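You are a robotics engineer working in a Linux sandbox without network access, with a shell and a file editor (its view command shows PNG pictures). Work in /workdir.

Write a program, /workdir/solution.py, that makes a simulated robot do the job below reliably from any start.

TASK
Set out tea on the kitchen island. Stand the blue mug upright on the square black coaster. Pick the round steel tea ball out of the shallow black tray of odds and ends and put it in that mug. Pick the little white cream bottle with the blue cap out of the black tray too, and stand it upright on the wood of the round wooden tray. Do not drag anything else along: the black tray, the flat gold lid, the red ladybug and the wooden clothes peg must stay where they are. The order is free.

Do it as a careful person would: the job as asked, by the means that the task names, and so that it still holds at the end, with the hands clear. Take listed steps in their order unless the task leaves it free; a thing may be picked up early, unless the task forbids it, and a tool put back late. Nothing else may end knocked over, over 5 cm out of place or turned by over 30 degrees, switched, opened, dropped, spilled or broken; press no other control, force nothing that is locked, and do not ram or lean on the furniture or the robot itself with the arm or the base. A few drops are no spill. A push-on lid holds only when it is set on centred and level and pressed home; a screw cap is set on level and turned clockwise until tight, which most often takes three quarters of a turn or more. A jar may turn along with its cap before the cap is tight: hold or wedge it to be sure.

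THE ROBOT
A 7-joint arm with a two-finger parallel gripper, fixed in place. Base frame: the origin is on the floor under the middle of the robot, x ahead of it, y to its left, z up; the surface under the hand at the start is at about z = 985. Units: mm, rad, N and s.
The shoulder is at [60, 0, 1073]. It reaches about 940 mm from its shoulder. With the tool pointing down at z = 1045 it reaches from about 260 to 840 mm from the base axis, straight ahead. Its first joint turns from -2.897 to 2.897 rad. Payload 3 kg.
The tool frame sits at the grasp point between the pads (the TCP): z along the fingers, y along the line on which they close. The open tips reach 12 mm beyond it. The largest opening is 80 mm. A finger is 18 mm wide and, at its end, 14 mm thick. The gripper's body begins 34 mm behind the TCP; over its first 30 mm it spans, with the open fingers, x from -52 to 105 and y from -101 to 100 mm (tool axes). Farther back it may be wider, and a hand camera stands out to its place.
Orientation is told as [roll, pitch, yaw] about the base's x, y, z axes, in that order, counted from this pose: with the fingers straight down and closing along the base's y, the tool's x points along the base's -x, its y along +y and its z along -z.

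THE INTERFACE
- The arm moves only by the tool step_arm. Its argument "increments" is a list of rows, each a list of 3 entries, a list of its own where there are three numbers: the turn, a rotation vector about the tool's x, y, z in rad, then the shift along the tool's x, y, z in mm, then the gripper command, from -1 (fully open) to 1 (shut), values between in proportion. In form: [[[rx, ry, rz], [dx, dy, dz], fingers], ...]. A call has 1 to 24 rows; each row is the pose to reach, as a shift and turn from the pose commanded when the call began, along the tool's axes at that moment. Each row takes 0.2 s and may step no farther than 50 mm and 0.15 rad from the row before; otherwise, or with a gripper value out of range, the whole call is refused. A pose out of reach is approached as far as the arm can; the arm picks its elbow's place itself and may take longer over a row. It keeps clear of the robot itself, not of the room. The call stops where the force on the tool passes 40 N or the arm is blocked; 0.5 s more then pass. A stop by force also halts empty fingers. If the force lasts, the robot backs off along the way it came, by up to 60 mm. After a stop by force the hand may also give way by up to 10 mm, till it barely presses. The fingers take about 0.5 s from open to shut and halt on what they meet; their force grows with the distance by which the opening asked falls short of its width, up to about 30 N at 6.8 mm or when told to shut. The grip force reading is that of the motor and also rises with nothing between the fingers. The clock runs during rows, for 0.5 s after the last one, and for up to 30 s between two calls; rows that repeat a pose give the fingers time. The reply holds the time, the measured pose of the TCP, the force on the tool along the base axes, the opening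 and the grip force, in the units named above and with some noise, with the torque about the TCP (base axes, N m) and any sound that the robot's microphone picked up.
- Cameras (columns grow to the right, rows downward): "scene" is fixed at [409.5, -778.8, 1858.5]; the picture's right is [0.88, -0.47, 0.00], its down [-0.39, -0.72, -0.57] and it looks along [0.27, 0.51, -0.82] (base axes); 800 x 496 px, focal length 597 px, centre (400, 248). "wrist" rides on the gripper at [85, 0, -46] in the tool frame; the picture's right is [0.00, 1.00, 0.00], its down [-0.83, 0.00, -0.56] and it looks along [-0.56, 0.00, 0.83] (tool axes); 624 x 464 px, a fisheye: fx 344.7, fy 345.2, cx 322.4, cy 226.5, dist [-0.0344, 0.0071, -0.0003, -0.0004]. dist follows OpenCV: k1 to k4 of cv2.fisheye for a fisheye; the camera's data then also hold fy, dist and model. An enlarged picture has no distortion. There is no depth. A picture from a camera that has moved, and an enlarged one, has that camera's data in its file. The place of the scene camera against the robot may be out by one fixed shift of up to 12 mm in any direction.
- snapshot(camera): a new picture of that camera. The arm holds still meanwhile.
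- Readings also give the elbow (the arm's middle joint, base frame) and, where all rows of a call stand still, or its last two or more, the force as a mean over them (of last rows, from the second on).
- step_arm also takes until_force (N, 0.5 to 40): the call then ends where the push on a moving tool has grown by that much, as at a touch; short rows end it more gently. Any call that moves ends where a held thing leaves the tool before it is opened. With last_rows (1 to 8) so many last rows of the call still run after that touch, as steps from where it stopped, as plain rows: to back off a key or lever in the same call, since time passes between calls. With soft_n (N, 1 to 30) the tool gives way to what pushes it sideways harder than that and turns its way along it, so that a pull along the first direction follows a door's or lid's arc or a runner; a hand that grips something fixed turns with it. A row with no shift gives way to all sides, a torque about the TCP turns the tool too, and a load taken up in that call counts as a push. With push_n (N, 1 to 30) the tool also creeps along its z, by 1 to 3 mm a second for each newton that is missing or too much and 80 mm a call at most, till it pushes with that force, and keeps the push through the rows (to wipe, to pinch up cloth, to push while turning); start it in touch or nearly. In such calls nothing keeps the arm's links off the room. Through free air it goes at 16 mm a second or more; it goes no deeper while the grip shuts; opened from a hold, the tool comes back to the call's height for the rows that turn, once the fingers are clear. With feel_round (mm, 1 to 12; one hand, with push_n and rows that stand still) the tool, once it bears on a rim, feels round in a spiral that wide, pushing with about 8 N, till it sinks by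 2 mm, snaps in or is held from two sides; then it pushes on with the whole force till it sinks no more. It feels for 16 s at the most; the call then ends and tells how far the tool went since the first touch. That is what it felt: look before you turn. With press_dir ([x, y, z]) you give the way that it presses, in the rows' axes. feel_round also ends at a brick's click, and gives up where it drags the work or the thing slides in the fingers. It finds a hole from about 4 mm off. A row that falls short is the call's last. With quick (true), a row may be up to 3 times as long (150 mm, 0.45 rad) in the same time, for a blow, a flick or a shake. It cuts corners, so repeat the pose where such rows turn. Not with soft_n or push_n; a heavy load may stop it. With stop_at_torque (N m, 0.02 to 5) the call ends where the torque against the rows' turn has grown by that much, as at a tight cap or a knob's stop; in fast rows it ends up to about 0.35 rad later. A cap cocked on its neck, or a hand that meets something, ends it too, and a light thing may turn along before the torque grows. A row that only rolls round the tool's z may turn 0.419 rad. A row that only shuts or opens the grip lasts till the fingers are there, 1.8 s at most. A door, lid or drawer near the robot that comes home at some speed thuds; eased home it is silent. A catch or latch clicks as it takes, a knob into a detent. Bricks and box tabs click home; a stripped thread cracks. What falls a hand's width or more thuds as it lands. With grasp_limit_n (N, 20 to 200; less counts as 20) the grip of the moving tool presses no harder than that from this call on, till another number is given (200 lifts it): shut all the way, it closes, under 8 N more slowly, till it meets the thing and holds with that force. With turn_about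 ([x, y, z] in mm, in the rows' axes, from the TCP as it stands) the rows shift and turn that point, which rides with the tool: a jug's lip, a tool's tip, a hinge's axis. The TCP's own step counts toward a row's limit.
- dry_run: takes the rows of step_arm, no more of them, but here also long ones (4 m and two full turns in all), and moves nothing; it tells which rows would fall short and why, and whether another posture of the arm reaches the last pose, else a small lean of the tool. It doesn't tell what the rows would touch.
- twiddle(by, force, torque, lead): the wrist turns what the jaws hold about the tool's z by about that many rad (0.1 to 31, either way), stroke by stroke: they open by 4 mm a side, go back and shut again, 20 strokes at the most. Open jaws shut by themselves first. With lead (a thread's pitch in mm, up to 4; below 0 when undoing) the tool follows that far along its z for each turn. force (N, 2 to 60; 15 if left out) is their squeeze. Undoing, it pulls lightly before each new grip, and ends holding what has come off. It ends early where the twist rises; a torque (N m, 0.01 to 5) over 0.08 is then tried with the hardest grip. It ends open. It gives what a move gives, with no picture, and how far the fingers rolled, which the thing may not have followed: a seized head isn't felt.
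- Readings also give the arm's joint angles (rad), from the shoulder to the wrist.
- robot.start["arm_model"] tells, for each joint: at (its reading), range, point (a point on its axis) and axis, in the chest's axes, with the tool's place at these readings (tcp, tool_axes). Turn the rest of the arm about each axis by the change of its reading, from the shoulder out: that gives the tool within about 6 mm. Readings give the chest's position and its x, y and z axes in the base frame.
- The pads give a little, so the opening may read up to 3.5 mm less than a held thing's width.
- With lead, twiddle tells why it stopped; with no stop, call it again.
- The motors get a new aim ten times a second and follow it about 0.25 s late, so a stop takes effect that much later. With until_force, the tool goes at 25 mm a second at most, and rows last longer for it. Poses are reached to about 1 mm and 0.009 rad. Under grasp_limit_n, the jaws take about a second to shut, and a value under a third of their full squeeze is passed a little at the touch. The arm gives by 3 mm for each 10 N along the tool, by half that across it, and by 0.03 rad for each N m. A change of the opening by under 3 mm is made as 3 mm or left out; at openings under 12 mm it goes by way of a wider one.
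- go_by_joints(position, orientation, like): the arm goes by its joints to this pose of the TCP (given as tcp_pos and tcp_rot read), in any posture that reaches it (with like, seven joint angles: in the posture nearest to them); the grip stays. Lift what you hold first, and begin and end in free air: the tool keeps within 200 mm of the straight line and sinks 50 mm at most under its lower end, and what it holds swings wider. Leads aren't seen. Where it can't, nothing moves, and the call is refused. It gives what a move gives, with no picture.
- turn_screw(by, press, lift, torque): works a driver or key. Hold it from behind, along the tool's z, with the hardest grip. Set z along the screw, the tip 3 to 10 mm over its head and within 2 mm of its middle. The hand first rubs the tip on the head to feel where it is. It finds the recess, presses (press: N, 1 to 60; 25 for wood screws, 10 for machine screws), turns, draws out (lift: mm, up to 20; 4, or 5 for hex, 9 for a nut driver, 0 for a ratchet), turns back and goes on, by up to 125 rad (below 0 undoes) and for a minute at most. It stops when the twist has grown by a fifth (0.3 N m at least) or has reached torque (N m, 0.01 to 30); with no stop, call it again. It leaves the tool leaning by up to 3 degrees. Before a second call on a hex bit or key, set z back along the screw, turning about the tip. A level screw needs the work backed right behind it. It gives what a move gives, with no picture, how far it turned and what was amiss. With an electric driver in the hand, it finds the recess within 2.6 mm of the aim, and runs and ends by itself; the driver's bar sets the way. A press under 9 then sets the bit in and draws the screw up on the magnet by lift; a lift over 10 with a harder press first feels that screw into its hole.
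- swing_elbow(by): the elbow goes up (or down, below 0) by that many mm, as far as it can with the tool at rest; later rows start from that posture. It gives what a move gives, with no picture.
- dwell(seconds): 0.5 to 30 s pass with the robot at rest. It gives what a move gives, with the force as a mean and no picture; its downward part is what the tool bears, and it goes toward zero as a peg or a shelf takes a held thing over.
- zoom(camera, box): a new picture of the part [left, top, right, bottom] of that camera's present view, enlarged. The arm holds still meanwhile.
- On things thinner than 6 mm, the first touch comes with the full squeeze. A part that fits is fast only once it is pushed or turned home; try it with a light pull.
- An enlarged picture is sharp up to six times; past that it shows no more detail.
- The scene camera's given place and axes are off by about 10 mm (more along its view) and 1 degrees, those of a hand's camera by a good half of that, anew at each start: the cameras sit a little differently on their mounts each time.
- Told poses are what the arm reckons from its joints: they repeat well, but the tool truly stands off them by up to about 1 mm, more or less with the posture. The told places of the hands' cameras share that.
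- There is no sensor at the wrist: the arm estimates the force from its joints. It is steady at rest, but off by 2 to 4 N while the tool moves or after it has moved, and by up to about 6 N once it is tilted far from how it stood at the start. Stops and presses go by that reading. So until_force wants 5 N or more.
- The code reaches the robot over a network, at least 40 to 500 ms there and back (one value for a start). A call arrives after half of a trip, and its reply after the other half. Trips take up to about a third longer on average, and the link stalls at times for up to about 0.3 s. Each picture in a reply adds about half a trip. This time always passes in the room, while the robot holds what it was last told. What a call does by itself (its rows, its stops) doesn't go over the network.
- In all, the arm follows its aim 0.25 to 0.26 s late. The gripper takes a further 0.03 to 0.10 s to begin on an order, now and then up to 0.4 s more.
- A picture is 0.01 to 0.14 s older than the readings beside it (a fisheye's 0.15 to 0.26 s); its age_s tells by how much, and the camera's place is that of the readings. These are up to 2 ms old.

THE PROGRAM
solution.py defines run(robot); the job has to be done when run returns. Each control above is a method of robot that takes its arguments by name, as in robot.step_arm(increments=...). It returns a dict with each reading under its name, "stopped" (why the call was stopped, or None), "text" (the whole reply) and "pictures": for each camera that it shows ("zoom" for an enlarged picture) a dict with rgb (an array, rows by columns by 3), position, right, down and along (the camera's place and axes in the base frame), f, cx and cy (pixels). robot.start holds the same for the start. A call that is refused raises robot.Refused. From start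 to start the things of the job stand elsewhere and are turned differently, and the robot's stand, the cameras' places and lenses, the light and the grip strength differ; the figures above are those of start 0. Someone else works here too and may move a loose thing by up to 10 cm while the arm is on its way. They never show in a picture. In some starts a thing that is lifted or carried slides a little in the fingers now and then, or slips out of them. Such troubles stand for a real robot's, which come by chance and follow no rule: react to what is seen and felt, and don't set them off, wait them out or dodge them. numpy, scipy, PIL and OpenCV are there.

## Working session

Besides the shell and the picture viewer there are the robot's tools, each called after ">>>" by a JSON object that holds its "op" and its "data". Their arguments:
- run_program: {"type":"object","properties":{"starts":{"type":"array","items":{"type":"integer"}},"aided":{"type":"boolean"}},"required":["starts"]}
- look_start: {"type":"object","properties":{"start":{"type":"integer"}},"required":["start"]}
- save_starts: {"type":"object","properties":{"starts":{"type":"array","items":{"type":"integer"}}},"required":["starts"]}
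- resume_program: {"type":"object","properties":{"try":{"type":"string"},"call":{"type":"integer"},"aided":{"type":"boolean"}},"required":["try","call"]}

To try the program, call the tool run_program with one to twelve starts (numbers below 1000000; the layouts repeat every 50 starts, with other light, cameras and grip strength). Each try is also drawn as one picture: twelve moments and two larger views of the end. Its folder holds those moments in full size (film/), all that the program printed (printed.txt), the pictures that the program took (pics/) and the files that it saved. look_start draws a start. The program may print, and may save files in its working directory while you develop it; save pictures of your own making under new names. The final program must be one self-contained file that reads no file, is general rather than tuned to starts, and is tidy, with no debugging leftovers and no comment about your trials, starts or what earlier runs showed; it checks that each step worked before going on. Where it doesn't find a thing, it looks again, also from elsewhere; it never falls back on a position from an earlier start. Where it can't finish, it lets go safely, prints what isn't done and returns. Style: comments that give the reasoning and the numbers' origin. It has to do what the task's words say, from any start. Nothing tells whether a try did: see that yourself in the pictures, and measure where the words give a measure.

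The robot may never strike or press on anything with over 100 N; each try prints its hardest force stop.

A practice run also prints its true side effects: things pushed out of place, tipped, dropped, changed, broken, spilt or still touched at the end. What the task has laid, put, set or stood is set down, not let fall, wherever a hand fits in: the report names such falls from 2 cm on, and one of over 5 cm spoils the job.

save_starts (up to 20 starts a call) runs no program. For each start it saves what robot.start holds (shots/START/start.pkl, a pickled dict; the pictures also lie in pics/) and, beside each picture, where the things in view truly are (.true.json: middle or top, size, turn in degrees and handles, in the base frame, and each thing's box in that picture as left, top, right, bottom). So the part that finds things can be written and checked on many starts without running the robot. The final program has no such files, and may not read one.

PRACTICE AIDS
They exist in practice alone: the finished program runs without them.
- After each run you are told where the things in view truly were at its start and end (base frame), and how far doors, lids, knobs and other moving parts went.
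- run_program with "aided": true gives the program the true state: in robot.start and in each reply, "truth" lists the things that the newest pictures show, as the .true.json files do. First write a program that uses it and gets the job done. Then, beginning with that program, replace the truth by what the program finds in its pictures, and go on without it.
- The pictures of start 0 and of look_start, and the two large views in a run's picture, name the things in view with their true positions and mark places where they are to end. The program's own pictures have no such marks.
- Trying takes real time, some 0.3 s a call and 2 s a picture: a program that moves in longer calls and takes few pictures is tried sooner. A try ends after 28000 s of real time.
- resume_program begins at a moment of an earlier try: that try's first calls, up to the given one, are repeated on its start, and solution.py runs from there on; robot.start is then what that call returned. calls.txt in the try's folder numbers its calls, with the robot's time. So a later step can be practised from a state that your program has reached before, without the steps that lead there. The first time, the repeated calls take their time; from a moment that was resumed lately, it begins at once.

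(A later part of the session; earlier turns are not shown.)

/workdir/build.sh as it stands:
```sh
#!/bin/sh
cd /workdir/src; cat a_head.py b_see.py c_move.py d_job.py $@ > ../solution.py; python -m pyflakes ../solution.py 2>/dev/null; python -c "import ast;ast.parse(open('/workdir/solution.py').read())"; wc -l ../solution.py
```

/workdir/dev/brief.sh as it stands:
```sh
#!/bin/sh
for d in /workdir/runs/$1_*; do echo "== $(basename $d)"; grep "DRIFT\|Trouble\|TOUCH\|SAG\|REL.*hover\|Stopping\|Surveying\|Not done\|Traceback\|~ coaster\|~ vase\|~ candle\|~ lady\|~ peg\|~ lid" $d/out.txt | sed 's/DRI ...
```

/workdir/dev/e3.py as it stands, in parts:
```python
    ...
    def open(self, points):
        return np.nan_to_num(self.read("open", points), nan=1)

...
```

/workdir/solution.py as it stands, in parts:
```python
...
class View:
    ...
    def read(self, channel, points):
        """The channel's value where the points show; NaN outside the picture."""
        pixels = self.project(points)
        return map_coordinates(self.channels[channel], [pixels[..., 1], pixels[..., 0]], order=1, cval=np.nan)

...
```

>>> {"op": "run_program", "data": {"starts": [43,46,25,213,310,501,39,93], "aided": true}}

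```text
start 43: the program ran to its end; ended at 272 s after 109 calls; force stops 0; side effects: none; picture: runs/046_start43/film.png
truly, at the start (base frame, mm): mug middle [643.0, 661.0, 1031.0], turned -89.0 degrees; slate coaster middle [302.0, 612.0, 1020.0], turned 61.0 degrees; tea ball middle [408.0, 299.0, 1009.0], turned 45.0 degrees; miniature bottle middle [460.0, 365.0, 1051.0], turned 45.0 degrees; wooden turntable tray middle [218.0, 675.0, 1002.0], turned 41.0 degrees; canning lid middle [364.0, 255.0, 990.0], turned 45.0 degrees; ladybug magnet middle [417.0, 347.0, 998.0], turned 45.0 degrees; clothes peg middle [475.0, 310.0, 994.0], turned 45.0 degrees; black drip tray middle [408.0, 299.0, 997.0], turned 45.0 degrees; dried flower bunch middle [274.0, 717.0, 1182.0], turned 41.0 degrees; orange vase middle [274.0, 717.0, 1107.0], turned 41.0 degrees
truly, at the end (base frame, mm): mug middle [308.0, 595.0, 1070.0], turned -71.0 degrees; slate coaster middle [302.0, 612.0, 1020.0], turned 61.0 degrees; tea ball middle [298.0, 607.0, 1048.0], turned 24.0 degrees; miniature bottle middle [128.0, 595.0, 1078.0], turned 45.0 degrees; wooden turntable tray middle [218.0, 675.0, 1002.0], turned 41.0 degrees; canning lid middle [364.0, 255.0, 990.0], turned 45.0 degrees; ladybug magnet middle [417.0, 347.0, 998.0], turned 45.0 degrees; clothes peg middle [475.0, 310.0, 994.0], turned 45.0 degrees; black drip tray middle [408.0, 299.0, 997.0], turned 45.0 degrees; dried flower bunch middle [274.0, 717.0, 1182.0], turned 41.0 degrees

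start 46: the program ran to its end; ended at 252 s after 122 calls; force stops 0; side effects: none; picture: runs/046_start46/film.png
truly, at the start (base frame, mm): mug middle [109.0, 478.0, 1031.0], turned 48.0 degrees; slate coaster middle [550.0, 230.0, 1020.0], turned -119.0 degrees; tea ball middle [444.0, 543.0, 1009.0], turned -135.0 degrees; miniature bottle middle [392.0, 477.0, 1051.0], turned -135.0 degrees; wooden turntable tray middle [634.0, 167.0, 1002.0], turned -139.0 degrees; canning lid middle [488.0, 587.0, 990.0], turned -135.0 degrees; ladybug magnet middle [436.0, 495.0, 998.0], turned -135.0 degrees; clothes peg middle [377.0, 532.0, 994.0], turned -135.0 degrees; black drip tray middle [444.0, 543.0, 997.0], turned -135.0 degrees; dried flower bunch middle [578.0, 125.0, 1182.0], turned -139.0 degrees; orange vase middle [578.0, 125.0, 1107.0], turned -139.0 degrees; jar candle middle [683.0, 156.0, 1063.0], turned -139.0 degrees; woven place mat middle [614.0, 175.0, 986.0], turned -139.0 degrees
truly, at the end (base frame, mm): mug middle [567.0, 222.0, 1070.0], turned -30.0 degrees; slate coaster middle [550.0, 230.0, 1020.0], turned -119.0 degrees; tea ball middle [549.0, 232.0, 1050.0], turned 145.0 degrees; miniature bottle middle [695.0, 268.0, 1078.0], turned 175.0 degrees; wooden turntable tray middle [634.0, 167.0, 1002.0], turned -139.0 degrees; canning lid middle [488.0, 587.0, 990.0], turned -135.0 degrees; ladybug magnet middle [436.0, 495.0, 998.0], turned -135.0 degrees; clothes peg middle [377.0, 532.0, 994.0], turned -135.0 degrees; black drip tray middle [444.0, 543.0, 997.0], turned -135.0 degrees; dried flower bunch middle [578.0, 125.0, 1182.0], turned -139.0 degrees; orange vase middle [578.0, 125.0, 1107.0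], turned -139.0 degrees

start 25: the program ran to its end; ended at 274 s after 110 calls; force stops 0; side effects: none; picture: runs/046_start25/film.png
truly, at the start (base frame, mm): mug middle [663.0, 631.0, 1031.0], turned -108.0 degrees; slate coaster middle [349.0, 565.0, 1020.0], turned 61.0 degrees; tea ball middle [455.0, 252.0, 1009.0], turned 45.0 degrees; miniature bottle middle [506.0, 318.0, 1051.0], turned 45.0 degrees; wooden turntable tray middle [264.0, 629.0, 1002.0], turned 41.0 degrees; canning lid middle [411.0, 209.0, 990.0], turned 45.0 degrees; ladybug magnet middle [463.0, 300.0, 998.0], turned 45.0 degrees; clothes peg middle [522.0, 263.0, 994.0], turned 45.0 degrees; black drip tray middle [455.0, 252.0, 997.0], turned 45.0 degrees; dried flower bunch middle [321.0, 671.0, 1182.0], turned 41.0 degrees; jar candle middle [216.0, 639.0, 1063.0], turned 41.0 degrees; orange vase middle [321.0, 671.0, 1107.0], turned 41.0 degrees
truly, at the end (base frame, mm): mug middle [352.0, 546.0, 1070.0], turned -79.0 degrees; slate coaster middle [349.0, 565.0, 1020.0], turned 61.0 degrees; tea ball middle [344.0, 559.0, 1048.0], turned 95.0 degrees; miniature bottle middle [176.0, 548.0, 1078.0], turned 45.0 degrees; wooden turntable tray middle [265.0, 629.0, 1002.0], turned 41.0 degrees; canning lid middle [411.0, 209.0, 990.0], turned 45.0 degrees; ladybug magnet middle [463.0, 300.0, 998.0], turned 45.0 degrees; clothes peg middle [522.0, 263.0, 994.0], turned 45.0 degrees; black drip tray middle [455.0, 252.0, 997.0], turned 45.0 degrees; dried flower bunch middle [321.0, 671.0, 1182.0], turned 41.0 degrees

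start 213: the program ran to its end; ended at 240 s after 103 calls; force stops 0; side effects: none; picture: runs/046_start213/film.png
truly, at the start (base frame, mm): mug middle [731.0, 332.0, 1031.0], turned -65.0 degrees; slate coaster middle [408.0, 577.0, 1020.0], turned 61.0 degrees; tea ball middle [514.0, 264.0, 1009.0], turned 45.0 degrees; miniature bottle middle [566.0, 329.0, 1051.0], turned 45.0 degrees; wooden turntable tray middle [324.0, 640.0, 1002.0], turned 41.0 degrees; canning lid middle [470.0, 220.0, 990.0], turned 45.0 degrees; ladybug magnet middle [523.0, 312.0, 998.0], turned 45.0 degrees; clothes peg middle [581.0, 274.0, 994.0], turned 45.0 degrees; black drip tray middle [514.0, 264.0, 997.0], turned 45.0 degrees
truly, at the end (base frame, mm): mug middle [415.0, 559.0, 1070.0], turned -64.0 degrees; slate coaster middle [408.0, 577.0, 1020.0], turned 61.0 degrees; tea ball middle [421.0, 583.0, 1052.0], turned 53.0 degrees; miniature bottle middle [274.0, 541.0, 1078.0], turned 45.0 degrees; wooden turntable tray middle [324.0, 640.0, 1002.0], turned 41.0 degrees; canning lid middle [470.0, 220.0, 990.0], turned 45.0 degrees; ladybug magnet middle [523.0, 312.0, 998.0], turned 45.0 degrees; clothes peg middle [581.0, 274.0, 994.0], turned 45.0 degrees; black drip tray middle [514.0, 264.0, 997.0], turned 45.0 degrees; dried flower bunch middle [380.0, 682.0, 1182.0], turned 41.0 degrees
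truly, parts that move: right island drawer slides from 0 (shut) to 360 (open) mm: 0 at the start, 0 to 0 on the way, 0 at the end

start 310: the program ran to its end; ended at 274 s after 124 calls; force stops 0; side effects: none; picture: runs/046_start310/film.png
truly, at the start (base frame, mm): mug middle [576.0, 703.0, 1031.0], turned -90.0 degrees; slate coaster middle [337.0, 798.0, 1020.0], turned 61.0 degrees; tea ball middle [443.0, 485.0, 1009.0], turned 45.0 degrees; miniature bottle middle [494.0, 551.0, 1051.0], turned 45.0 degrees; wooden turntable tray middle [252.0, 861.0, 1002.0], turned 41.0 degrees; canning lid middle [399.0, 441.0, 990.0], turned 45.0 degrees; ladybug magnet middle [451.0, 533.0, 998.0], turned 45.0 degrees; clothes peg middle [510.0, 496.0, 994.0], turned 45.0 degrees; black drip tray middle [443.0, 485.0, 997.0], turned 45.0 degrees
truly, at the end (base frame, mm): mug middle [336.0, 777.0, 1070.0], turned -92.0 degrees; slate coaster middle [337.0, 798.0, 1020.0], turned 61.0 degrees; tea ball middle [326.0, 799.0, 1048.0], turned 11.0 degrees; miniature bottle middle [192.0, 781.0, 1078.0], turned 45.0 degrees; wooden turntable tray middle [252.0, 861.0, 1002.0], turned 41.0 degrees; canning lid middle [399.0, 441.0, 990.0], turned 45.0 degrees; ladybug magnet middle [451.0, 533.0, 998.0], turned 45.0 degrees; clothes peg middle [510.0, 496.0, 994.0], turned 45.0 degrees; black drip tray middle [443.0, 485.0, 997.0], turned 45.0 degrees

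start 501: the program ran to its end; ended at 323 s after 162 calls; force stops 0; side effects: none; picture: runs/046_start501/film.png
truly, at the start (base frame, mm): mug middle [896.0, 25.0, 1031.0], turned 149.0 degrees; slate coaster middle [646.0, 417.0, 1020.0], turned 16.0 degrees; tea ball middle [500.0, 121.0, 1009.0], turned 0.0 degrees; miniature bottle middle [583.0, 131.0, 1051.0], turned 0.0 degrees; wooden turntable tray middle [631.0, 522.0, 1002.0], turned -4.0 degrees; canning lid middle [438.0, 121.0, 990.0], turned 0.0 degrees; ladybug magnet middle [540.0, 149.0, 998.0], turned 0.0 degrees; clothes peg middle [555.0, 81.0, 994.0], turned 0.0 degrees; black drip tray middle [500.0, 121.0, 997.0], turned 0.0 degrees
truly, at the end (base frame, mm): mug middle [633.0, 417.0, 1070.0], turned -166.0 degrees; slate coaster middle [646.0, 417.0, 1020.0], turned 16.0 degrees; tea ball middle [640.0, 430.0, 1048.0], turned 35.0 degrees; miniature bottle middle [531.0, 481.0, 1078.0], turned 0.0 degrees; wooden turntable tray middle [631.0, 522.0, 1002.0], turned -4.0 degrees; canning lid middle [438.0, 121.0, 990.0], turned 0.0 degrees; ladybug magnet middle [540.0, 149.0, 998.0], turned 0.0 degrees; clothes peg middle [555.0, 81.0, 994.0], turned 0.0 degrees; black drip tray middle [500.0, 121.0, 997.0], turned 0.0 degrees
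truly, parts that move: right island drawer slides from 0 (shut) to 360 (open) mm: 0 at the start, 0 to 0 on the way, 0 at the end; left island drawer slides from 0 (shut) to 360 (open) mm: 0 at the start, 0 to 0 on the way, 0 at the end

start 39: the program ran to its end; ended at 244 s after 101 calls; force stops 0; side effects: none; picture: runs/046_start39/film.png
truly, at the start (base frame, mm): mug middle [543.0, 462.0, 1031.0], turned -137.0 degrees; slate coaster middle [282.0, 632.0, 1020.0], turned 61.0 degrees; tea ball middle [388.0, 319.0, 1009.0], turned 45.0 degrees; miniature bottle middle [440.0, 385.0, 1051.0], turned 45.0 degrees; wooden turntable tray middle [198.0, 695.0, 1002.0], turned 41.0 degrees; canning lid middle [344.0, 275.0, 990.0], turned 45.0 degrees; ladybug magnet middle [397.0, 367.0, 998.0], turned 45.0 degrees; clothes peg middle [455.0, 329.0, 994.0], turned 45.0 degrees; black drip tray middle [388.0, 319.0, 997.0], turned 45.0 degrees
truly, at the end (base frame, mm): mug middle [268.0, 620.0, 1070.0], turned -137.0 degrees; slate coaster middle [282.0, 632.0, 1020.0], turned 61.0 degrees; tea ball middle [280.0, 634.0, 1050.0], turned 54.0 degrees; miniature bottle middle [157.0, 596.0, 1078.0], turned 45.0 degrees; wooden turntable tray middle [198.0, 695.0, 1002.0], turned 41.0 degrees; canning lid middle [344.0, 275.0, 990.0], turned 45.0 degrees; ladybug magnet middle [397.0, 367.0, 998.0], turned 45.0 degrees; clothes peg middle [455.0, 329.0, 994.0], turned 45.0 degrees; black drip tray middle [388.0, 319.0, 997.0], turned 45.0 degrees; dried flower bunch middle [254.0, 737.0, 1182.0], turned 41.0 degrees
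truly, parts that move: right island drawer slides from 0 (shut) to 360 (open) mm: 0 at the start, 0 to 0 on the way, 0 at the end

start 93: the program ran to its end; ended at 257 s after 111 calls; force stops 0; side effects: none; picture: runs/046_start93/film.png
truly, at the start (base frame, mm): mug middle [643.0, 661.0, 1031.0], turned -89.0 degrees; slate coaster middle [302.0, 612.0, 1020.0], turned 61.0 degrees; tea ball middle [408.0, 299.0, 1009.0], turned 45.0 degrees; miniature bottle middle [460.0, 365.0, 1051.0], turned 45.0 degrees; wooden turntable tray middle [218.0, 675.0, 1002.0], turned 41.0 degrees; canning lid middle [364.0, 255.0, 990.0], turned 45.0 degrees; ladybug magnet middle [417.0, 347.0, 998.0], turned 45.0 degrees; clothes peg middle [475.0, 310.0, 994.0], turned 45.0 degrees; black drip tray middle [408.0, 299.0, 997.0], turned 45.0 degrees; dried flower bunch middle [274.0, 717.0, 1182.0], turned 41.0 degrees; orange vase middle [274.0, 717.0, 1107.0], turned 41.0 degrees; jar candle middle [169.0, 686.0, 1063.0], turned 41.0 degrees; woven place mat middle [238.0, 667.0, 986.0], turned 41.0 degrees
truly, at the end (base frame, mm): mug middle [309.0, 595.0, 1070.0], turned -69.0 degrees; slate coaster middle [302.0, 612.0, 1020.0], turned 61.0 degrees; tea ball middle [304.0, 603.0, 1048.0], turned 35.0 degrees; miniature bottle middle [127.0, 594.0, 1078.0], turned 45.0 degrees; wooden turntable tray middle [218.0, 675.0, 1002.0], turned 41.0 degrees; canning lid middle [364.0, 255.0, 990.0], turned 45.0 degrees; ladybug magnet middle [417.0, 347.0, 998.0], turned 45.0 degrees; clothes peg middle [475.0, 310.0, 994.0], turned 45.0 degrees; black drip tray middle [408.0, 299.0, 997.0], turned 45.0 degrees; dried flower bunch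 middle [274.0, 717.0, 1182.0], turned 41.0 degrees
truly, parts that move: right island drawer slides from 0 (shut) to 360 (open) mm: 0 at the start, 0 to 0 on the way, 0 at the end; left island drawer slides from 0 (shut) to 360 (open) mm: 0 at the start, 0 to 0 on the way, 0 at the end
```

```bash
cd /workdir && dev/brief.sh 046
```

```text
== 046_start213
SAG 0.9;bottle 0 w 17.6 [1. 1. 0.] tilt 1;TOUCH bottle -0.1;d2.7;d0.0;d0.0;d1.0;d1.0;d1.0;mug 20 w 6.2 [ 2. -2. 2.] tilt 1;TOUCH mug 2.4;
== 046_start25
SAG -0.2;bottle -0 w 17.5 [-1. -0. 0.] tilt 0;TOUCH bottle 0.0;d3.8;d1.0;d1.0;d1.4;d1.9;d1.9;mug 40 w 5.9 [1. 2. 2.] tilt 2;TOUCH mug 1.8;
== 046_start310
SAG -0.5;bottle 24 w 17.7 [-0. -0. -1.] tilt 1;TOUCH bottle -0.8;!ball is no longer where it was;d2.9;d6.7;mug 40 w 5.8 [ 3. -2. 2.] tilt 3;TOUCH mug 5.4;d1.0;d1.0;mug 40 w 5.8 [ 3. -2. 3.] tilt 2;TOUCH mug 5.4;
== 046_start39
SAG -0.2;bottle 0 w 17.7 [-0. 0. 0.] tilt 0;TOUCH bottle 0.1;d1.0;d0.0;d0.0;d1.0;d1.0;mug 20 w 6.1 [ 1. -1. 1.] tilt 2;TOUCH mug 0.6;
== 046_start43
SAG 0.1;bottle -0 w 17.7 [-0. -0. -0.] tilt 0;TOUCH bottle 0.1;d1.0;d0.0;d1.0;d1.0;d1.0;d1.0;mug 40 w 6.5 [1. 2. 1.] tilt 1;TOUCH mug 4.3;
== 046_start46
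SAG 0.4;bottle 24 w 17.6 [-0. 0. -1.] tilt 0;TOUCH bottle -0.5;d1.0;d1.4;d3.3;d4.1;mug 34 w 6.2 [-1. 2. 1.] tilt 1;TOUCH mug 0.5;d1.0;d1.4;d1.9;d2.9;d3.8;mug 34 w 6.2 [-1. 2. 0.] tilt 1;TOUCH mug 3.1;d1.9;mug 34 w 6.2 [-0. 2. 0.] tilt 1;TOUCH mug 0.4;
== 046_start501
SAG -1.3;bottle -0 w 17.5 [-0. 1. -0.] tilt 1;TOUCH bottle -0.3;d3.7;d0.0;d1.0;d1.0;d1.0;d1.0;d1.9;d7.6;mug 27 w 6.1 [ 4. -2. 8.] tilt 4;TOUCH mug 12.6;!mug has slid in the fingers;d4.6;d1.0;mug 20 w 5.3 [ 2. -4. 16.] tilt 10;TOUCH mug 11.1;d1.4;mug 27 w 5.3 [ 1. -1. 2.] tilt 1;TOUCH mug 5.3;
== 046_start93
SAG 0.9;bottle -0 w 17.5 [ 1. -1. -1.] tilt 0;TOUCH bottle -0.4;d1.4;d0.0;d1.0;d1.0;d1.0;d1.0;mug 40 w 6.2 [1. 2. 1.] tilt 2;TOUCH mug 1.7;
```

```bash
cd /workdir && ./build.sh && awk 'length>120' solution.py && cp solution.py dev/solution_v9.py && grep -n "print(\|open(\|pickle\|truth" solution.py; ls runs | sed 's/.*start//' | sort -n | uniq | awk '$1>=600' | tr '\n' ' '; python3 - <<'EOF'
import ast
src=open('/workdir/solution.py').read(); t=ast.parse(src)
names=[n.id for n in ast.walk(t) if isinstance(n,ast.Name) and isinstance(n.ctx,ast.Load)]+[n.attr for n in ast.walk(t) if isinstance(n,ast.Attribute) and isinstance(n.ctx,ast.Load)]
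defs=[n.name for n in ast.walk(t) if isinstance(n,(ast.FunctionDef,ast.ClassDef))]+[x.id for n in t.body if isinstance(n,ast.Assign) for y in n.targets for x in ast.walk(y) if isinstance(x,ast.Name)]
print('unused:',[d for d in defs if d not in names and not d.startswith('__')])
EOF
```

```text
1386 ../solution.py
1033:                print(f"Surveying again: {trouble}")
1358:                print(f"Trouble: {trouble}")
1380:        print(f"Stopping: {trouble}")
1386:    print(f"Not done: {'; '.join(undone)}." if undone else "Tea is set out.")
unused: ['run']
```

>>> {"op": "run_program", "data": {"starts": [747,743,746,725,734,701,705,710,713,718,729,738]}}

```text
start 747: the program ran to its end; ended at 284 s after 104 calls; force stops 0; side effects: none; picture: runs/047_start747/film.png
truly, at the start (base frame, mm): mug middle [452.0, 747.0, 1031.0], turned 13.0 degrees; slate coaster middle [134.0, 780.0, 1020.0], turned 61.0 degrees; tea ball middle [241.0, 467.0, 1009.0], turned 45.0 degrees; miniature bottle middle [292.0, 532.0, 1051.0], turned 45.0 degrees; wooden turntable tray middle [50.0, 843.0, 1002.0], turned 41.0 degrees; canning lid middle [197.0, 423.0, 990.0], turned 45.0 degrees; ladybug magnet middle [249.0, 515.0, 998.0], turned 45.0 degrees; clothes peg middle [308.0, 477.0, 994.0], turned 45.0 degrees; black drip tray middle [241.0, 467.0, 997.0], turned 45.0 degrees
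truly, at the end (base frame, mm): mug middle [146.0, 794.0, 1070.0], turned 44.0 degrees; slate coaster middle [134.0, 780.0, 1020.0], turned 61.0 degrees; tea ball middle [137.0, 791.0, 1050.0], turned 90.0 degrees; miniature bottle middle [9.0, 752.0, 1078.0], turned 45.0 degrees; wooden turntable tray middle [50.0, 843.0, 1002.0], turned 41.0 degrees; canning lid middle [197.0, 423.0, 990.0], turned 45.0 degrees; ladybug magnet middle [249.0, 515.0, 998.0], turned 45.0 degrees; clothes peg middle [308.0, 477.0, 994.0], turned 45.0 degrees; black drip tray middle [241.0, 467.0, 997.0], turned 45.0 degrees
truly, parts that move: right island drawer slides from 0 (shut) to 360 (open) mm: 0 at the start, 0 to 0 on the way, 0 at the end
Tea is set out.

start 743: the program ran to its end; ended at 271 s after 108 calls; force stops 0; side effects: none; picture: runs/047_start743/film.png
truly, at the start (base frame, mm): mug middle [643.0, 661.0, 1031.0], turned -89.0 degrees; slate coaster middle [302.0, 612.0, 1020.0], turned 61.0 degrees; tea ball middle [408.0, 299.0, 1009.0], turned 45.0 degrees; miniature bottle middle [460.0, 365.0, 1051.0], turned 45.0 degrees; wooden turntable tray middle [218.0, 675.0, 1002.0], turned 41.0 degrees; canning lid middle [364.0, 255.0, 990.0], turned 45.0 degrees; ladybug magnet middle [416.0, 347.0, 998.0], turned 45.0 degrees; clothes peg middle [475.0, 310.0, 994.0], turned 45.0 degrees; black drip tray middle [408.0, 299.0, 997.0], turned 45.0 degrees; dried flower bunch middle [274.0, 718.0, 1182.0], turned 41.0 degrees
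truly, at the end (base frame, mm): mug middle [309.0, 595.0, 1070.0], turned -69.0 degrees; slate coaster middle [302.0, 612.0, 1020.0], turned 61.0 degrees; tea ball middle [316.0, 615.0, 1048.0], turned 20.0 degrees; miniature bottle middle [127.0, 594.0, 1078.0], turned 45.0 degrees; wooden turntable tray middle [218.0, 675.0, 1002.0], turned 41.0 degrees; canning lid middle [364.0, 255.0, 990.0], turned 45.0 degrees; ladybug magnet middle [416.0, 347.0, 998.0], turned 45.0 degrees; clothes peg middle [475.0, 310.0, 994.0], turned 45.0 degrees; black drip tray middle [408.0, 299.0, 997.0], turned 45.0 degrees; dried flower bunch middle [274.0, 718.0, 1182.0], turned 41.0 degrees
Tea is set out.

start 746: the program ran to its end; ended at 273 s after 132 calls; force stops 0; side effects: none; picture: runs/047_start746/film.png
truly, at the start (base frame, mm): mug middle [109.0, 478.0, 1031.0], turned 48.0 degrees; slate coaster middle [550.0, 230.0, 1020.0], turned -119.0 degrees; tea ball middle [444.0, 543.0, 1009.0], turned -135.0 degrees; miniature bottle middle [392.0, 477.0, 1051.0], turned -135.0 degrees; wooden turntable tray middle [634.0, 167.0, 1002.0], turned -139.0 degrees; canning lid middle [488.0, 587.0, 990.0], turned -135.0 degrees; ladybug magnet middle [436.0, 495.0, 998.0], turned -135.0 degrees; clothes peg middle [377.0, 532.0, 994.0], turned -135.0 degrees; black drip tray middle [444.0, 543.0, 997.0], turned -135.0 degrees; dried flower bunch middle [578.0, 125.0, 1182.0], turned -139.0 degrees; orange vase middle [578.0, 125.0, 1107.0], turned -139.0 degrees; jar candle middle [683.0, 156.0, 1063.0], turned -139.0 degrees; woven place mat middle [614.0, 175.0, 986.0], turned -139.0 degrees
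truly, at the end (base frame, mm): mug middle [566.0, 219.0, 1070.0], turned -35.0 degrees; slate coaster middle [550.0, 230.0, 1020.0], turned -119.0 degrees; tea ball middle [538.0, 223.0, 1052.0], turned 124.0 degrees; miniature bottle middle [684.0, 266.0, 1078.0], turned 175.0 degrees; wooden turntable tray middle [634.0, 167.0, 1002.0], turned -139.0 degrees; canning lid middle [488.0, 587.0, 990.0], turned -135.0 degrees; ladybug magnet middle [436.0, 495.0, 998.0], turned -135.0 degrees; clothes peg middle [377.0, 532.0, 994.0], turned -135.0 degrees; black drip tray middle [444.0, 543.0, 997.0], turned -135.0 degrees; dried flower bunch middle [578.0, 125.0, 1182.0], turned -139.0 degrees; orange vase middle [578.0, 125.0, 1107.0], turned -139.0 degrees
Trouble: the mug has slid in the fingers
Tea is set out.

start 725: the program ran to its end; ended at 254 s after 103 calls; force stops 0; side effects: none; picture: runs/047_start725/film.png
truly, at the start (base frame, mm): mug middle [663.0, 631.0, 1031.0], turned -108.0 degrees; slate coaster middle [349.0, 565.0, 1020.0], turned 61.0 degrees; tea ball middle [455.0, 252.0, 1009.0], turned 45.0 degrees; miniature bottle middle [506.0, 318.0, 1051.0], turned 45.0 degrees; wooden turntable tray middle [264.0, 629.0, 1002.0], turned 41.0 degrees; canning lid middle [411.0, 209.0, 990.0], turned 45.0 degrees; ladybug magnet middle [463.0, 300.0, 998.0], turned 45.0 degrees; clothes peg middle [522.0, 263.0, 994.0], turned 45.0 degrees; black drip tray middle [455.0, 252.0, 997.0], turned 45.0 degrees
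truly, at the end (base frame, mm): mug middle [352.0, 547.0, 1070.0], turned -79.0 degrees; slate coaster middle [349.0, 565.0, 1020.0], turned 61.0 degrees; tea ball middle [342.0, 559.0, 1048.0], turned 106.0 degrees; miniature bottle middle [175.0, 548.0, 1078.0], turned 45.0 degrees; wooden turntable tray middle [265.0, 629.0, 1002.0], turned 41.0 degrees; canning lid middle [411.0, 209.0, 990.0], turned 45.0 degrees; ladybug magnet middle [463.0, 300.0, 998.0], turned 45.0 degrees; clothes peg middle [522.0, 263.0, 994.0], turned 45.0 degrees; black drip tray middle [455.0, 252.0, 997.0], turned 45.0 degrees; dried flower bunch middle [321.0, 671.0, 1182.0], turned 41.0 degrees
Tea is set out.

start 734: the program ran to its end; ended at 654 s after 220 calls; force stops 0; side effects: mug tipped; picture: runs/047_start734/film.png
truly, at the start (base frame, mm): mug middle [594.0, 639.0, 1031.0], turned -48.0 degrees; slate coaster middle [262.0, 582.0, 1020.0], turned 61.0 degrees; tea ball middle [368.0, 269.0, 1009.0], turned 45.0 degrees; miniature bottle middle [420.0, 335.0, 1051.0], turned 45.0 degrees; wooden turntable tray middle [178.0, 646.0, 1002.0], turned 41.0 degrees; canning lid middle [325.0, 226.0, 990.0], turned 45.0 degrees; ladybug magnet middle [377.0, 317.0, 998.0], turned 45.0 degrees; clothes peg middle [436.0, 280.0, 994.0], turned 45.0 degrees; black drip tray middle [368.0, 269.0, 997.0], turned 45.0 degrees
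truly, at the end (base frame, mm): mug middle [448.0, 362.0, 1030.0], turned -55.0 degrees; slate coaster middle [262.0, 582.0, 1020.0], turned 61.0 degrees; tea ball middle [370.0, 267.0, 1009.0], turned 46.0 degrees; miniature bottle middle [127.0, 545.0, 1078.0], turned 45.0 degrees; wooden turntable tray middle [178.0, 646.0, 1002.0], turned 41.0 degrees; canning lid middle [320.0, 212.0, 990.0], turned 48.0 degrees; ladybug magnet middle [368.0, 306.0, 998.0], turned 48.0 degrees; clothes peg middle [429.0, 271.0, 994.0], turned 48.0 degrees; black drip tray middle [362.0, 257.0, 997.0], turned 48.0 degrees
Trouble: the ball does not come out of the fingers
Trouble: the ball does not come out of the fingers
Trouble: the mug is not to be seen
Trouble: the mug is not to be seen
Trouble: the mug is not to be seen
Trouble: the mug is not to be seen
Trouble: the mug is not to be seen
Trouble: the mug is not to be seen
Not done: the tea ball in the mug; the mug on the coaster.

start 701: the program ran to its end; ended at 232 s after 105 calls; force stops 0; side effects: none; picture: runs/047_start701/film.png
truly, at the start (base frame, mm): mug middle [896.0, 25.0, 1031.0], turned 149.0 degrees; slate coaster middle [646.0, 417.0, 1020.0], turned 16.0 degrees; tea ball middle [500.0, 121.0, 1009.0], turned 0.0 degrees; miniature bottle middle [583.0, 131.0, 1051.0], turned 0.0 degrees; wooden turntable tray middle [631.0, 522.0, 1002.0], turned -4.0 degrees; canning lid middle [438.0, 121.0, 990.0], turned 0.0 degrees; ladybug magnet middle [540.0, 149.0, 998.0], turned 0.0 degrees; clothes peg middle [555.0, 81.0, 994.0], turned 0.0 degrees; black drip tray middle [500.0, 121.0, 997.0], turned 0.0 degrees; dried flower bunch middle [701.0, 512.0, 1182.0],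 turned -4.0 degrees
truly, at the end (base frame, mm): mug middle [627.0, 414.0, 1070.0], turned -171.0 degrees; slate coaster middle [646.0, 418.0, 1020.0], turned 16.0 degrees; tea ball middle [636.0, 416.0, 1048.0], turned 71.0 degrees; miniature bottle middle [531.0, 483.0, 1078.0], turned 0.0 degrees; wooden turntable tray middle [631.0, 522.0, 1002.0], turned -4.0 degrees; canning lid middle [438.0, 121.0, 990.0], turned 0.0 degrees; ladybug magnet middle [540.0, 149.0, 998.0], turned 0.0 degrees; clothes peg middle [555.0, 81.0, 994.0], turned 0.0 degrees; black drip tray middle [500.0, 121.0, 997.0], turned 0.0 degrees
Tea is set out.

start 705: the program ran to its end; ended at 233 s after 104 calls; force stops 0; side effects: none; picture: runs/047_start705/film.png
truly, at the start (base frame, mm): mug middle [528.0, 593.0, 1031.0], turned 143.0 degrees; slate coaster middle [120.0, 723.0, 1020.0], turned 61.0 degrees; tea ball middle [226.0, 410.0, 1009.0], turned 45.0 degrees; miniature bottle middle [278.0, 476.0, 1051.0], turned 45.0 degrees; wooden turntable tray middle [36.0, 786.0, 1002.0], turned 41.0 degrees; canning lid middle [183.0, 366.0, 990.0], turned 45.0 degrees; ladybug magnet middle [235.0, 458.0, 998.0], turned 45.0 degrees; clothes peg middle [294.0, 421.0, 994.0], turned 45.0 degrees; black drip tray middle [226.0, 410.0, 997.0], turned 45.0 degrees
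truly, at the end (base frame, mm): mug middle [106.0, 735.0, 1070.0], turned 142.0 degrees; slate coaster middle [120.0, 723.0, 1020.0], turned 61.0 degrees; tea ball middle [135.0, 730.0, 1052.0], turned 54.0 degrees; miniature bottle middle [-6.0, 686.0, 1078.0], turned 45.0 degrees; wooden turntable tray middle [36.0, 786.0, 1002.0], turned 41.0 degrees; canning lid middle [183.0, 366.0, 990.0], turned 45.0 degrees; ladybug magnet middle [235.0, 458.0, 998.0], turned 45.0 degrees; clothes peg middle [294.0, 421.0, 994.0], turned 45.0 degrees; black drip tray middle [226.0, 410.0, 997.0], turned 45.0 degrees
Tea is set out.

start 710: the program ran to its end; ended at 241 s after 96 calls; force stops 0; side effects: none; picture: runs/047_start710/film.png
truly, at the start (base frame, mm): mug middle [576.0, 703.0, 1031.0], turned -90.0 degrees; slate coaster middle [336.0, 798.0, 1020.0], turned 61.0 degrees; tea ball middle [443.0, 485.0, 1009.0], turned 45.0 degrees; miniature bottle middle [494.0, 551.0, 1051.0], turned 45.0 degrees; wooden turntable tray middle [252.0, 861.0, 1002.0], turned 41.0 degrees; canning lid middle [399.0, 441.0, 990.0], turned 45.0 degrees; ladybug magnet middle [451.0, 533.0, 998.0], turned 45.0 degrees; clothes peg middle [510.0, 496.0, 994.0], turned 45.0 degrees; black drip tray middle [443.0, 485.0, 997.0], turned 45.0 degrees
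truly, at the end (base frame, mm): mug middle [343.0, 781.0, 1070.0], turned -72.0 degrees; slate coaster middle [336.0, 798.0, 1020.0], turned 61.0 degrees; miniature bottle middle [192.0, 780.0, 1078.0], turned 45.0 degrees; wooden turntable tray middle [252.0, 861.0, 1002.0], turned 41.0 degrees; canning lid middle [399.0, 441.0, 990.0], turned 45.0 degrees; ladybug magnet middle [451.0, 533.0, 998.0], turned 45.0 degrees; clothes peg middle [510.0, 496.0, 994.0], turned 45.0 degrees; black drip tray middle [443.0, 485.0, 997.0], turned 45.0 degrees
Tea is set out.

start 713: the program ran to its end; ended at 258 s after 99 calls; force stops 0; side effects: none; picture: runs/047_start713/film.png
truly, at the start (base frame, mm): mug middle [731.0, 332.0, 1031.0], turned -65.0 degrees; slate coaster middle [408.0, 577.0, 1020.0], turned 61.0 degrees; tea ball middle [514.0, 264.0, 1009.0], turned 45.0 degrees; miniature bottle middle [566.0, 330.0, 1051.0], turned 45.0 degrees; wooden turntable tray middle [324.0, 640.0, 1002.0], turned 41.0 degrees; canning lid middle [470.0, 220.0, 990.0], turned 45.0 degrees; ladybug magnet middle [523.0, 312.0, 998.0], turned 45.0 degrees; clothes peg middle [581.0, 274.0, 994.0], turned 45.0 degrees; black drip tray middle [514.0, 264.0, 997.0], turned 45.0 degrees; dried flower bunch middle [380.0, 682.0, 1182.0], turned 41.0 degrees; jar candle middle [275.0, 651.0, 1063.0], turned 41.0 degrees; orange vase middle [380.0, 682.0, 1107.0], turned 41.0 degrees; woven place mat middle [344.0, 631.0, 986.0], turned 41.0 degrees
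truly, at the end (base frame, mm): mug middle [413.0, 559.0, 1070.0], turned -70.0 degrees; slate coaster middle [408.0, 577.0, 1020.0], turned 61.0 degrees; tea ball middle [420.0, 585.0, 1052.0], turned 74.0 degrees; miniature bottle middle [283.0, 540.0, 1078.0], turned 45.0 degrees; wooden turntable tray middle [324.0, 640.0, 1002.0], turned 41.0 degrees; canning lid middle [470.0, 220.0, 990.0], turned 45.0 degrees; ladybug magnet middle [523.0, 312.0, 998.0], turned 45.0 degrees; clothes peg middle [581.0, 274.0, 994.0], turned 45.0 degrees; black drip tray middle [514.0, 264.0, 997.0], turned 45.0 degrees; dried flower bunch middle [380.0, 682.0, 1182.0], turned 41.0 degrees
truly, parts that move: right island drawer slides from 0 (shut) to 360 (open) mm: 0 at the start, 0 to 0 on the way, 0 at the end
Tea is set out.

start 718: the program ran to its end; ended at 260 s after 105 calls; force stops 0; side effects: none; picture: runs/047_start718/film.png
truly, at the start (base frame, mm): mug middle [938.0, -35.0, 1031.0], turned -172.0 degrees; slate coaster middle [685.0, 276.0, 1020.0], turned 16.0 degrees; tea ball middle [539.0, -20.0, 1009.0], turned 0.0 degrees; miniature bottle middle [622.0, -10.0, 1051.0], turned 0.0 degrees; wooden turntable tray middle [670.0, 381.0, 1002.0], turned -4.0 degrees; canning lid middle [477.0, -20.0, 990.0], turned 0.0 degrees; ladybug magnet middle [579.0, 8.0, 998.0], turned 0.0 degrees; clothes peg middle [594.0, -60.0, 994.0], turned 0.0 degrees; black drip tray middle [539.0, -20.0, 997.0], turned 0.0 degrees; dried flower bunch middle [740.0, 371.0, 1182.0], turned -4.0 degrees; jar candle middle [643.0, 423.0, 1063.0], turned -4.0 degrees; orange vase middle [740.0, 371.0, 1107.0], turned -4.0 degrees; woven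 place mat middle [679.0, 360.0, 986.0], turned -4.0 degrees
truly, at the end (base frame, mm): mug middle [673.0, 263.0, 1070.0], turned -133.0 degrees; slate coaster middle [685.0, 276.0, 1020.0], turned 16.0 degrees; tea ball middle [679.0, 274.0, 1048.0], turned 82.0 degrees; miniature bottle middle [549.0, 381.0, 1078.0], turned 0.0 degrees; wooden turntable tray middle [671.0, 381.0, 1002.0], turned -4.0 degrees; canning lid middle [477.0, -20.0, 990.0], turned 0.0 degrees; ladybug magnet middle [579.0, 8.0, 998.0], turned 0.0 degrees; clothes peg middle [594.0, -60.0, 994.0], turned 0.0 degrees; black drip tray middle [539.0, -20.0, 997.0], turned 0.0 degrees; dried flower bunch middle [740.0, 371.0, 1182.0], turned -4.0 degrees
Tea is set out.

start 729: the program ran to its end; ended at 269 s after 102 calls; force stops 0; side effects: none; picture: runs/047_start729/film.png
truly, at the start (base frame, mm): mug middle [643.0, 538.0, 1031.0], turned -172.0 degrees; slate coaster middle [243.0, 742.0, 1020.0], turned 61.0 degrees; tea ball middle [349.0, 429.0, 1009.0], turned 45.0 degrees; miniature bottle middle [400.0, 495.0, 1051.0], turned 45.0 degrees; wooden turntable tray middle [158.0, 805.0, 1002.0], turned 41.0 degrees; canning lid middle [305.0, 385.0, 990.0], turned 45.0 degrees; ladybug magnet middle [357.0, 477.0, 998.0], turned 45.0 degrees; clothes peg middle [416.0, 440.0, 994.0], turned 45.0 degrees; black drip tray middle [349.0, 429.0, 997.0], turned 45.0 degrees
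truly, at the end (base frame, mm): mug middle [228.0, 729.0, 1070.0], turned -140.0 degrees; slate coaster middle [242.0, 742.0, 1020.0], turned 61.0 degrees; tea ball middle [245.0, 745.0, 1050.0], turned 74.0 degrees; miniature bottle middle [108.0, 705.0, 1078.0], turned 45.0 degrees; wooden turntable tray middle [158.0, 805.0, 1002.0], turned 41.0 degrees; canning lid middle [305.0, 385.0, 990.0], turned 45.0 degrees; ladybug magnet middle [357.0, 477.0, 998.0], turned 45.0 degrees; clothes peg middle [416.0, 440.0, 994.0], turned 45.0 degrees; black drip tray middle [349.0, 429.0, 997.0], turned 45.0 degrees
Tea is set out.

start 738: the program ran to its end; ended at 252 s after 110 calls; force stops 0; side effects: none; picture: runs/047_start738/film.png
truly, at the start (base frame, mm): mug middle [571.0, -242.0, 1031.0], turned 9.0 degrees; slate coaster middle [533.0, 226.0, 1020.0], turned 16.0 degrees; tea ball middle [392.0, -71.0, 1009.0], turned 0.0 degrees; miniature bottle middle [475.0, -61.0, 1051.0], turned 0.0 degrees; wooden turntable tray middle [518.0, 331.0, 1002.0], turned -4.0 degrees; canning lid middle [331.0, -70.0, 990.0], turned 0.0 degrees; ladybug magnet middle [432.0, -43.0, 998.0], turned -1.0 degrees; clothes peg middle [447.0, -111.0, 994.0], turned 0.0 degrees; black drip tray middle [393.0, -71.0, 997.0], turned 0.0 degrees
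truly, at the end (base frame, mm): mug middle [554.0, 230.0, 1070.0], turned 6.0 degrees; slate coaster middle [533.0, 227.0, 1020.0], turned 16.0 degrees; tea ball middle [537.0, 231.0, 1050.0], turned -9.0 degrees; miniature bottle middle [420.0, 292.0, 1078.0], turned -1.0 degrees; wooden turntable tray middle [518.0, 331.0, 1002.0], turned -4.0 degrees; canning lid middle [331.0, -70.0, 990.0], turned 0.0 degrees; ladybug magnet middle [432.0, -43.0, 998.0], turned -1.0 degrees; clothes peg middle [447.0, -111.0, 994.0], turned 0.0 degrees; black drip tray middle [393.0, -71.0, 997.0], turned 0.0 degrees; dried flower bunch middle [588.0, 321.0, 1182.0], turned -4.0 degrees; orange vase middle [588.0, 321.0, 1107.0], turned -4.0 degrees; jar candle middle [491.0, 373.0, 1063.0], turned -4.0 degrees
Tea is set out.
```

```bash
cd /workdir && awk '{printf "%s:%s%s ", $1, $2, substr($4,1,2)}' runs/047_start734/calls.txt | cut -c1-1900; echo; ls runs/047_start734/pics/*.png | wc -l; ls runs/047_start734/pics | grep png | sed -n '14,36p' | tr '\n' ' '; ls runs/047_start734/film
```

```text
1:14.8st 2:14.9sn 3:20.9st 4:21.0sn 5:25.4st 6:25.4sn 7:29.8st 8:29.9sn 9:44.8st 10:44.9sn 11:53.0st 12:54.0st 13:54.0sn 14:60.0st 15:60.1sn 16:66.7st 17:66.8sn 18:70.3st 19:70.4sn 20:78.5st 21:81.1st 22:81.1sn 23:85.2st 24:86.6st 25:88.3st 26:88.4sn 27:91.6st 28:95.0st 29:95.9st 30:97.2st 31:98.6st 32:100.1st 33:105.7st 34:106.7st 35:106.7sn 36:111.5st 37:111.6sn 38:115.5st 39:115.6sn 40:122.0st 41:124.0st 42:124.0sn 43:128.6st 44:129.9st 45:131.7st 46:135.3st 47:135.4sn 48:139.6st 49:140.6st 50:142.0st 51:142.9st 52:148.9st 53:151.0st 54:153.3st 55:159.3st 56:160.7st 57:161.8st 58:165.4st 59:170.1st 60:171.0st 61:172.3st 62:173.7st 63:175.2st 64:176.6st 65:182.2st 66:184.6st 67:184.6sn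 68:188.6st 69:188.6sn 70:195.0st 71:196.9st 72:197.0sn 73:201.5st 74:203.8st 75:205.5st 76:209.1st 77:209.1sn 78:213.6st 79:214.6st 80:215.9st 81:216.9st 82:218.3st 83:219.3st 84:225.2st 85:227.5st 86:229.8st 87:235.8st 88:237.9st 89:239.1st 90:243.4st 91:247.9st 92:248.9st 93:250.2st 94:251.5st 95:253.1st 96:254.4st 97:260.1st 98:262.0st 99:262.1sn 100:265.9st 101:271.1go 102:274.5st 103:274.5sn 104:280.7st 105:285.0st 106:285.1sn 107:291.7st 108:295.8st 109:295.9sn 110:299.4st 111:299.5sn 112:306.8st 113:312.0st 114:312.0sn 115:318.4st 116:318.4sn 117:326.8st 118:328.8st 119:328.8sn 120:335.2st 121:339.9st 122:340.0sn 123:342.7st 124:342.7sn 125:348.8st 126:353.4st 127:353.4sn 128:359.9st 129:364.2st 130:364.3sn 131:367.8st 132:367.9sn 133:374.6st 134:379.8st 135:379.8sn 136:386.2st 137:386.2sn 138:393.9st 139:394.0sn 140:398.6st 141:398.7sn 142:401.4st 143:401.5sn 144:407.6st 145:412.4st 146:412.4sn 147:419.0st 148:423.3st 149:423.4sn 150:426.9st 151:427.0sn 152:434.4st 153:439.6st 154:439.6sn 155:446.1st 156:446.2sn 157:454.7st 158:456.6st 159:456.7sn 160:463.1st 161:467.9st 162:467.9sn 163:470.6st 164:470.7sn 165:476.9st 166:481.7st 167:481.8sn 168:488.2st 169:492.5st 170:492.6sn

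69
047_wrist.png 050_wrist.png 052_wrist.png 056_wrist.png 062_wrist.png 088_wrist.png 090_wrist.png 094_wrist.png 100_wrist.png 126_wrist.png 131_wrist.png 134_wrist.png 138_wrist.png 140_wrist.png 144_wrist.png 146_wrist.png 150_wrist.png 153_wrist.png 155_wrist.png 159_wrist.png 162_wrist.png 165_wrist.png 168_wrist.png 00_0s.png
01_45s.png
02_79s.png
03_106s.png
04_135s.png
05_170s.png
06_206s.png
07_260s.png
08_329s.png
09_419s.png
10_528s.png
11_654s.png
```

View /workdir/runs/047_start734/film.png

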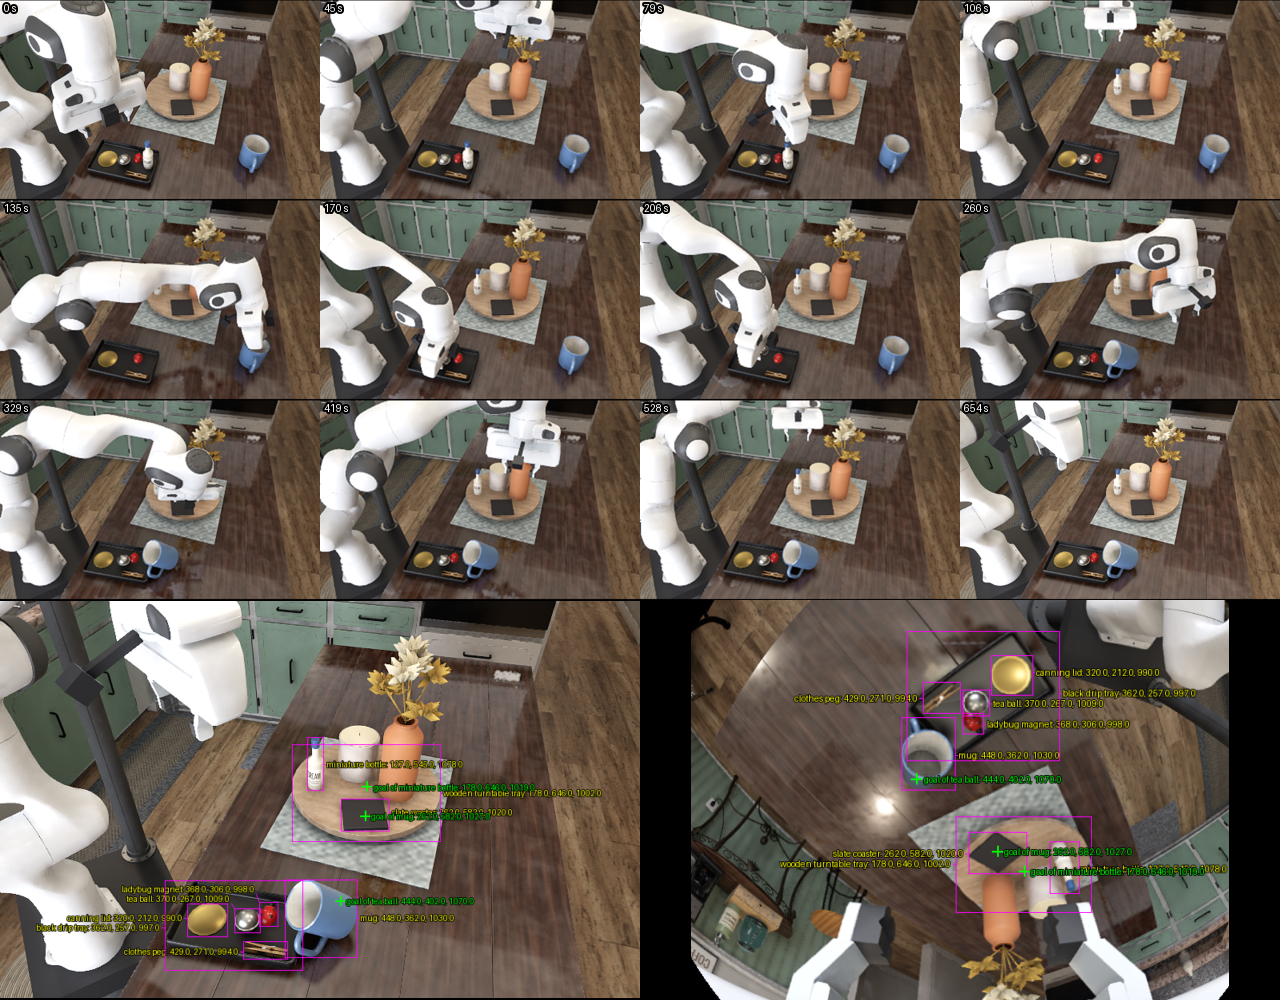

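```bash
cd /workdir && ./build.sh z_dev.py
```

```text
1469 ../solution.py
```

>>> {"op": "run_program", "data": {"starts": [734], "aided": true}}

```text
start 734: the program ran to its end; ended at 563 s after 189 calls; force stops 0; side effects: mug tipped; picture: runs/048_start734/film.png
truly, at the start (base frame, mm): mug middle [594.0, 639.0, 1031.0], turned -48.0 degrees; slate coaster middle [262.0, 582.0, 1020.0], turned 61.0 degrees; tea ball middle [368.0, 269.0, 1009.0], turned 45.0 degrees; miniature bottle middle [420.0, 335.0, 1051.0], turned 45.0 degrees; wooden turntable tray middle [178.0, 646.0, 1002.0], turned 41.0 degrees; canning lid middle [325.0, 226.0, 990.0], turned 45.0 degrees; ladybug magnet middle [377.0, 317.0, 998.0], turned 45.0 degrees; clothes peg middle [436.0, 280.0, 994.0], turned 45.0 degrees; black drip tray middle [368.0, 269.0, 997.0], turned 45.0 degrees
truly, at the end (base frame, mm): mug middle [458.0, 412.0, 1016.0], turned -26.0 degrees; slate coaster middle [262.0, 582.0, 1020.0], turned 61.0 degrees; tea ball middle [368.0, 268.0, 1009.0], turned 45.0 degrees; miniature bottle middle [128.0, 545.0, 1078.0], turned 45.0 degrees; wooden turntable tray middle [178.0, 646.0, 1002.0], turned 41.0 degrees; canning lid middle [323.0, 223.0, 990.0], turned 46.0 degrees; ladybug magnet middle [375.0, 316.0, 998.0], turned 46.0 degrees; clothes peg middle [434.0, 278.0, 994.0], turned 46.0 degrees; black drip tray middle [365.0, 265.0, 997.0], turned 46.0 degrees
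```

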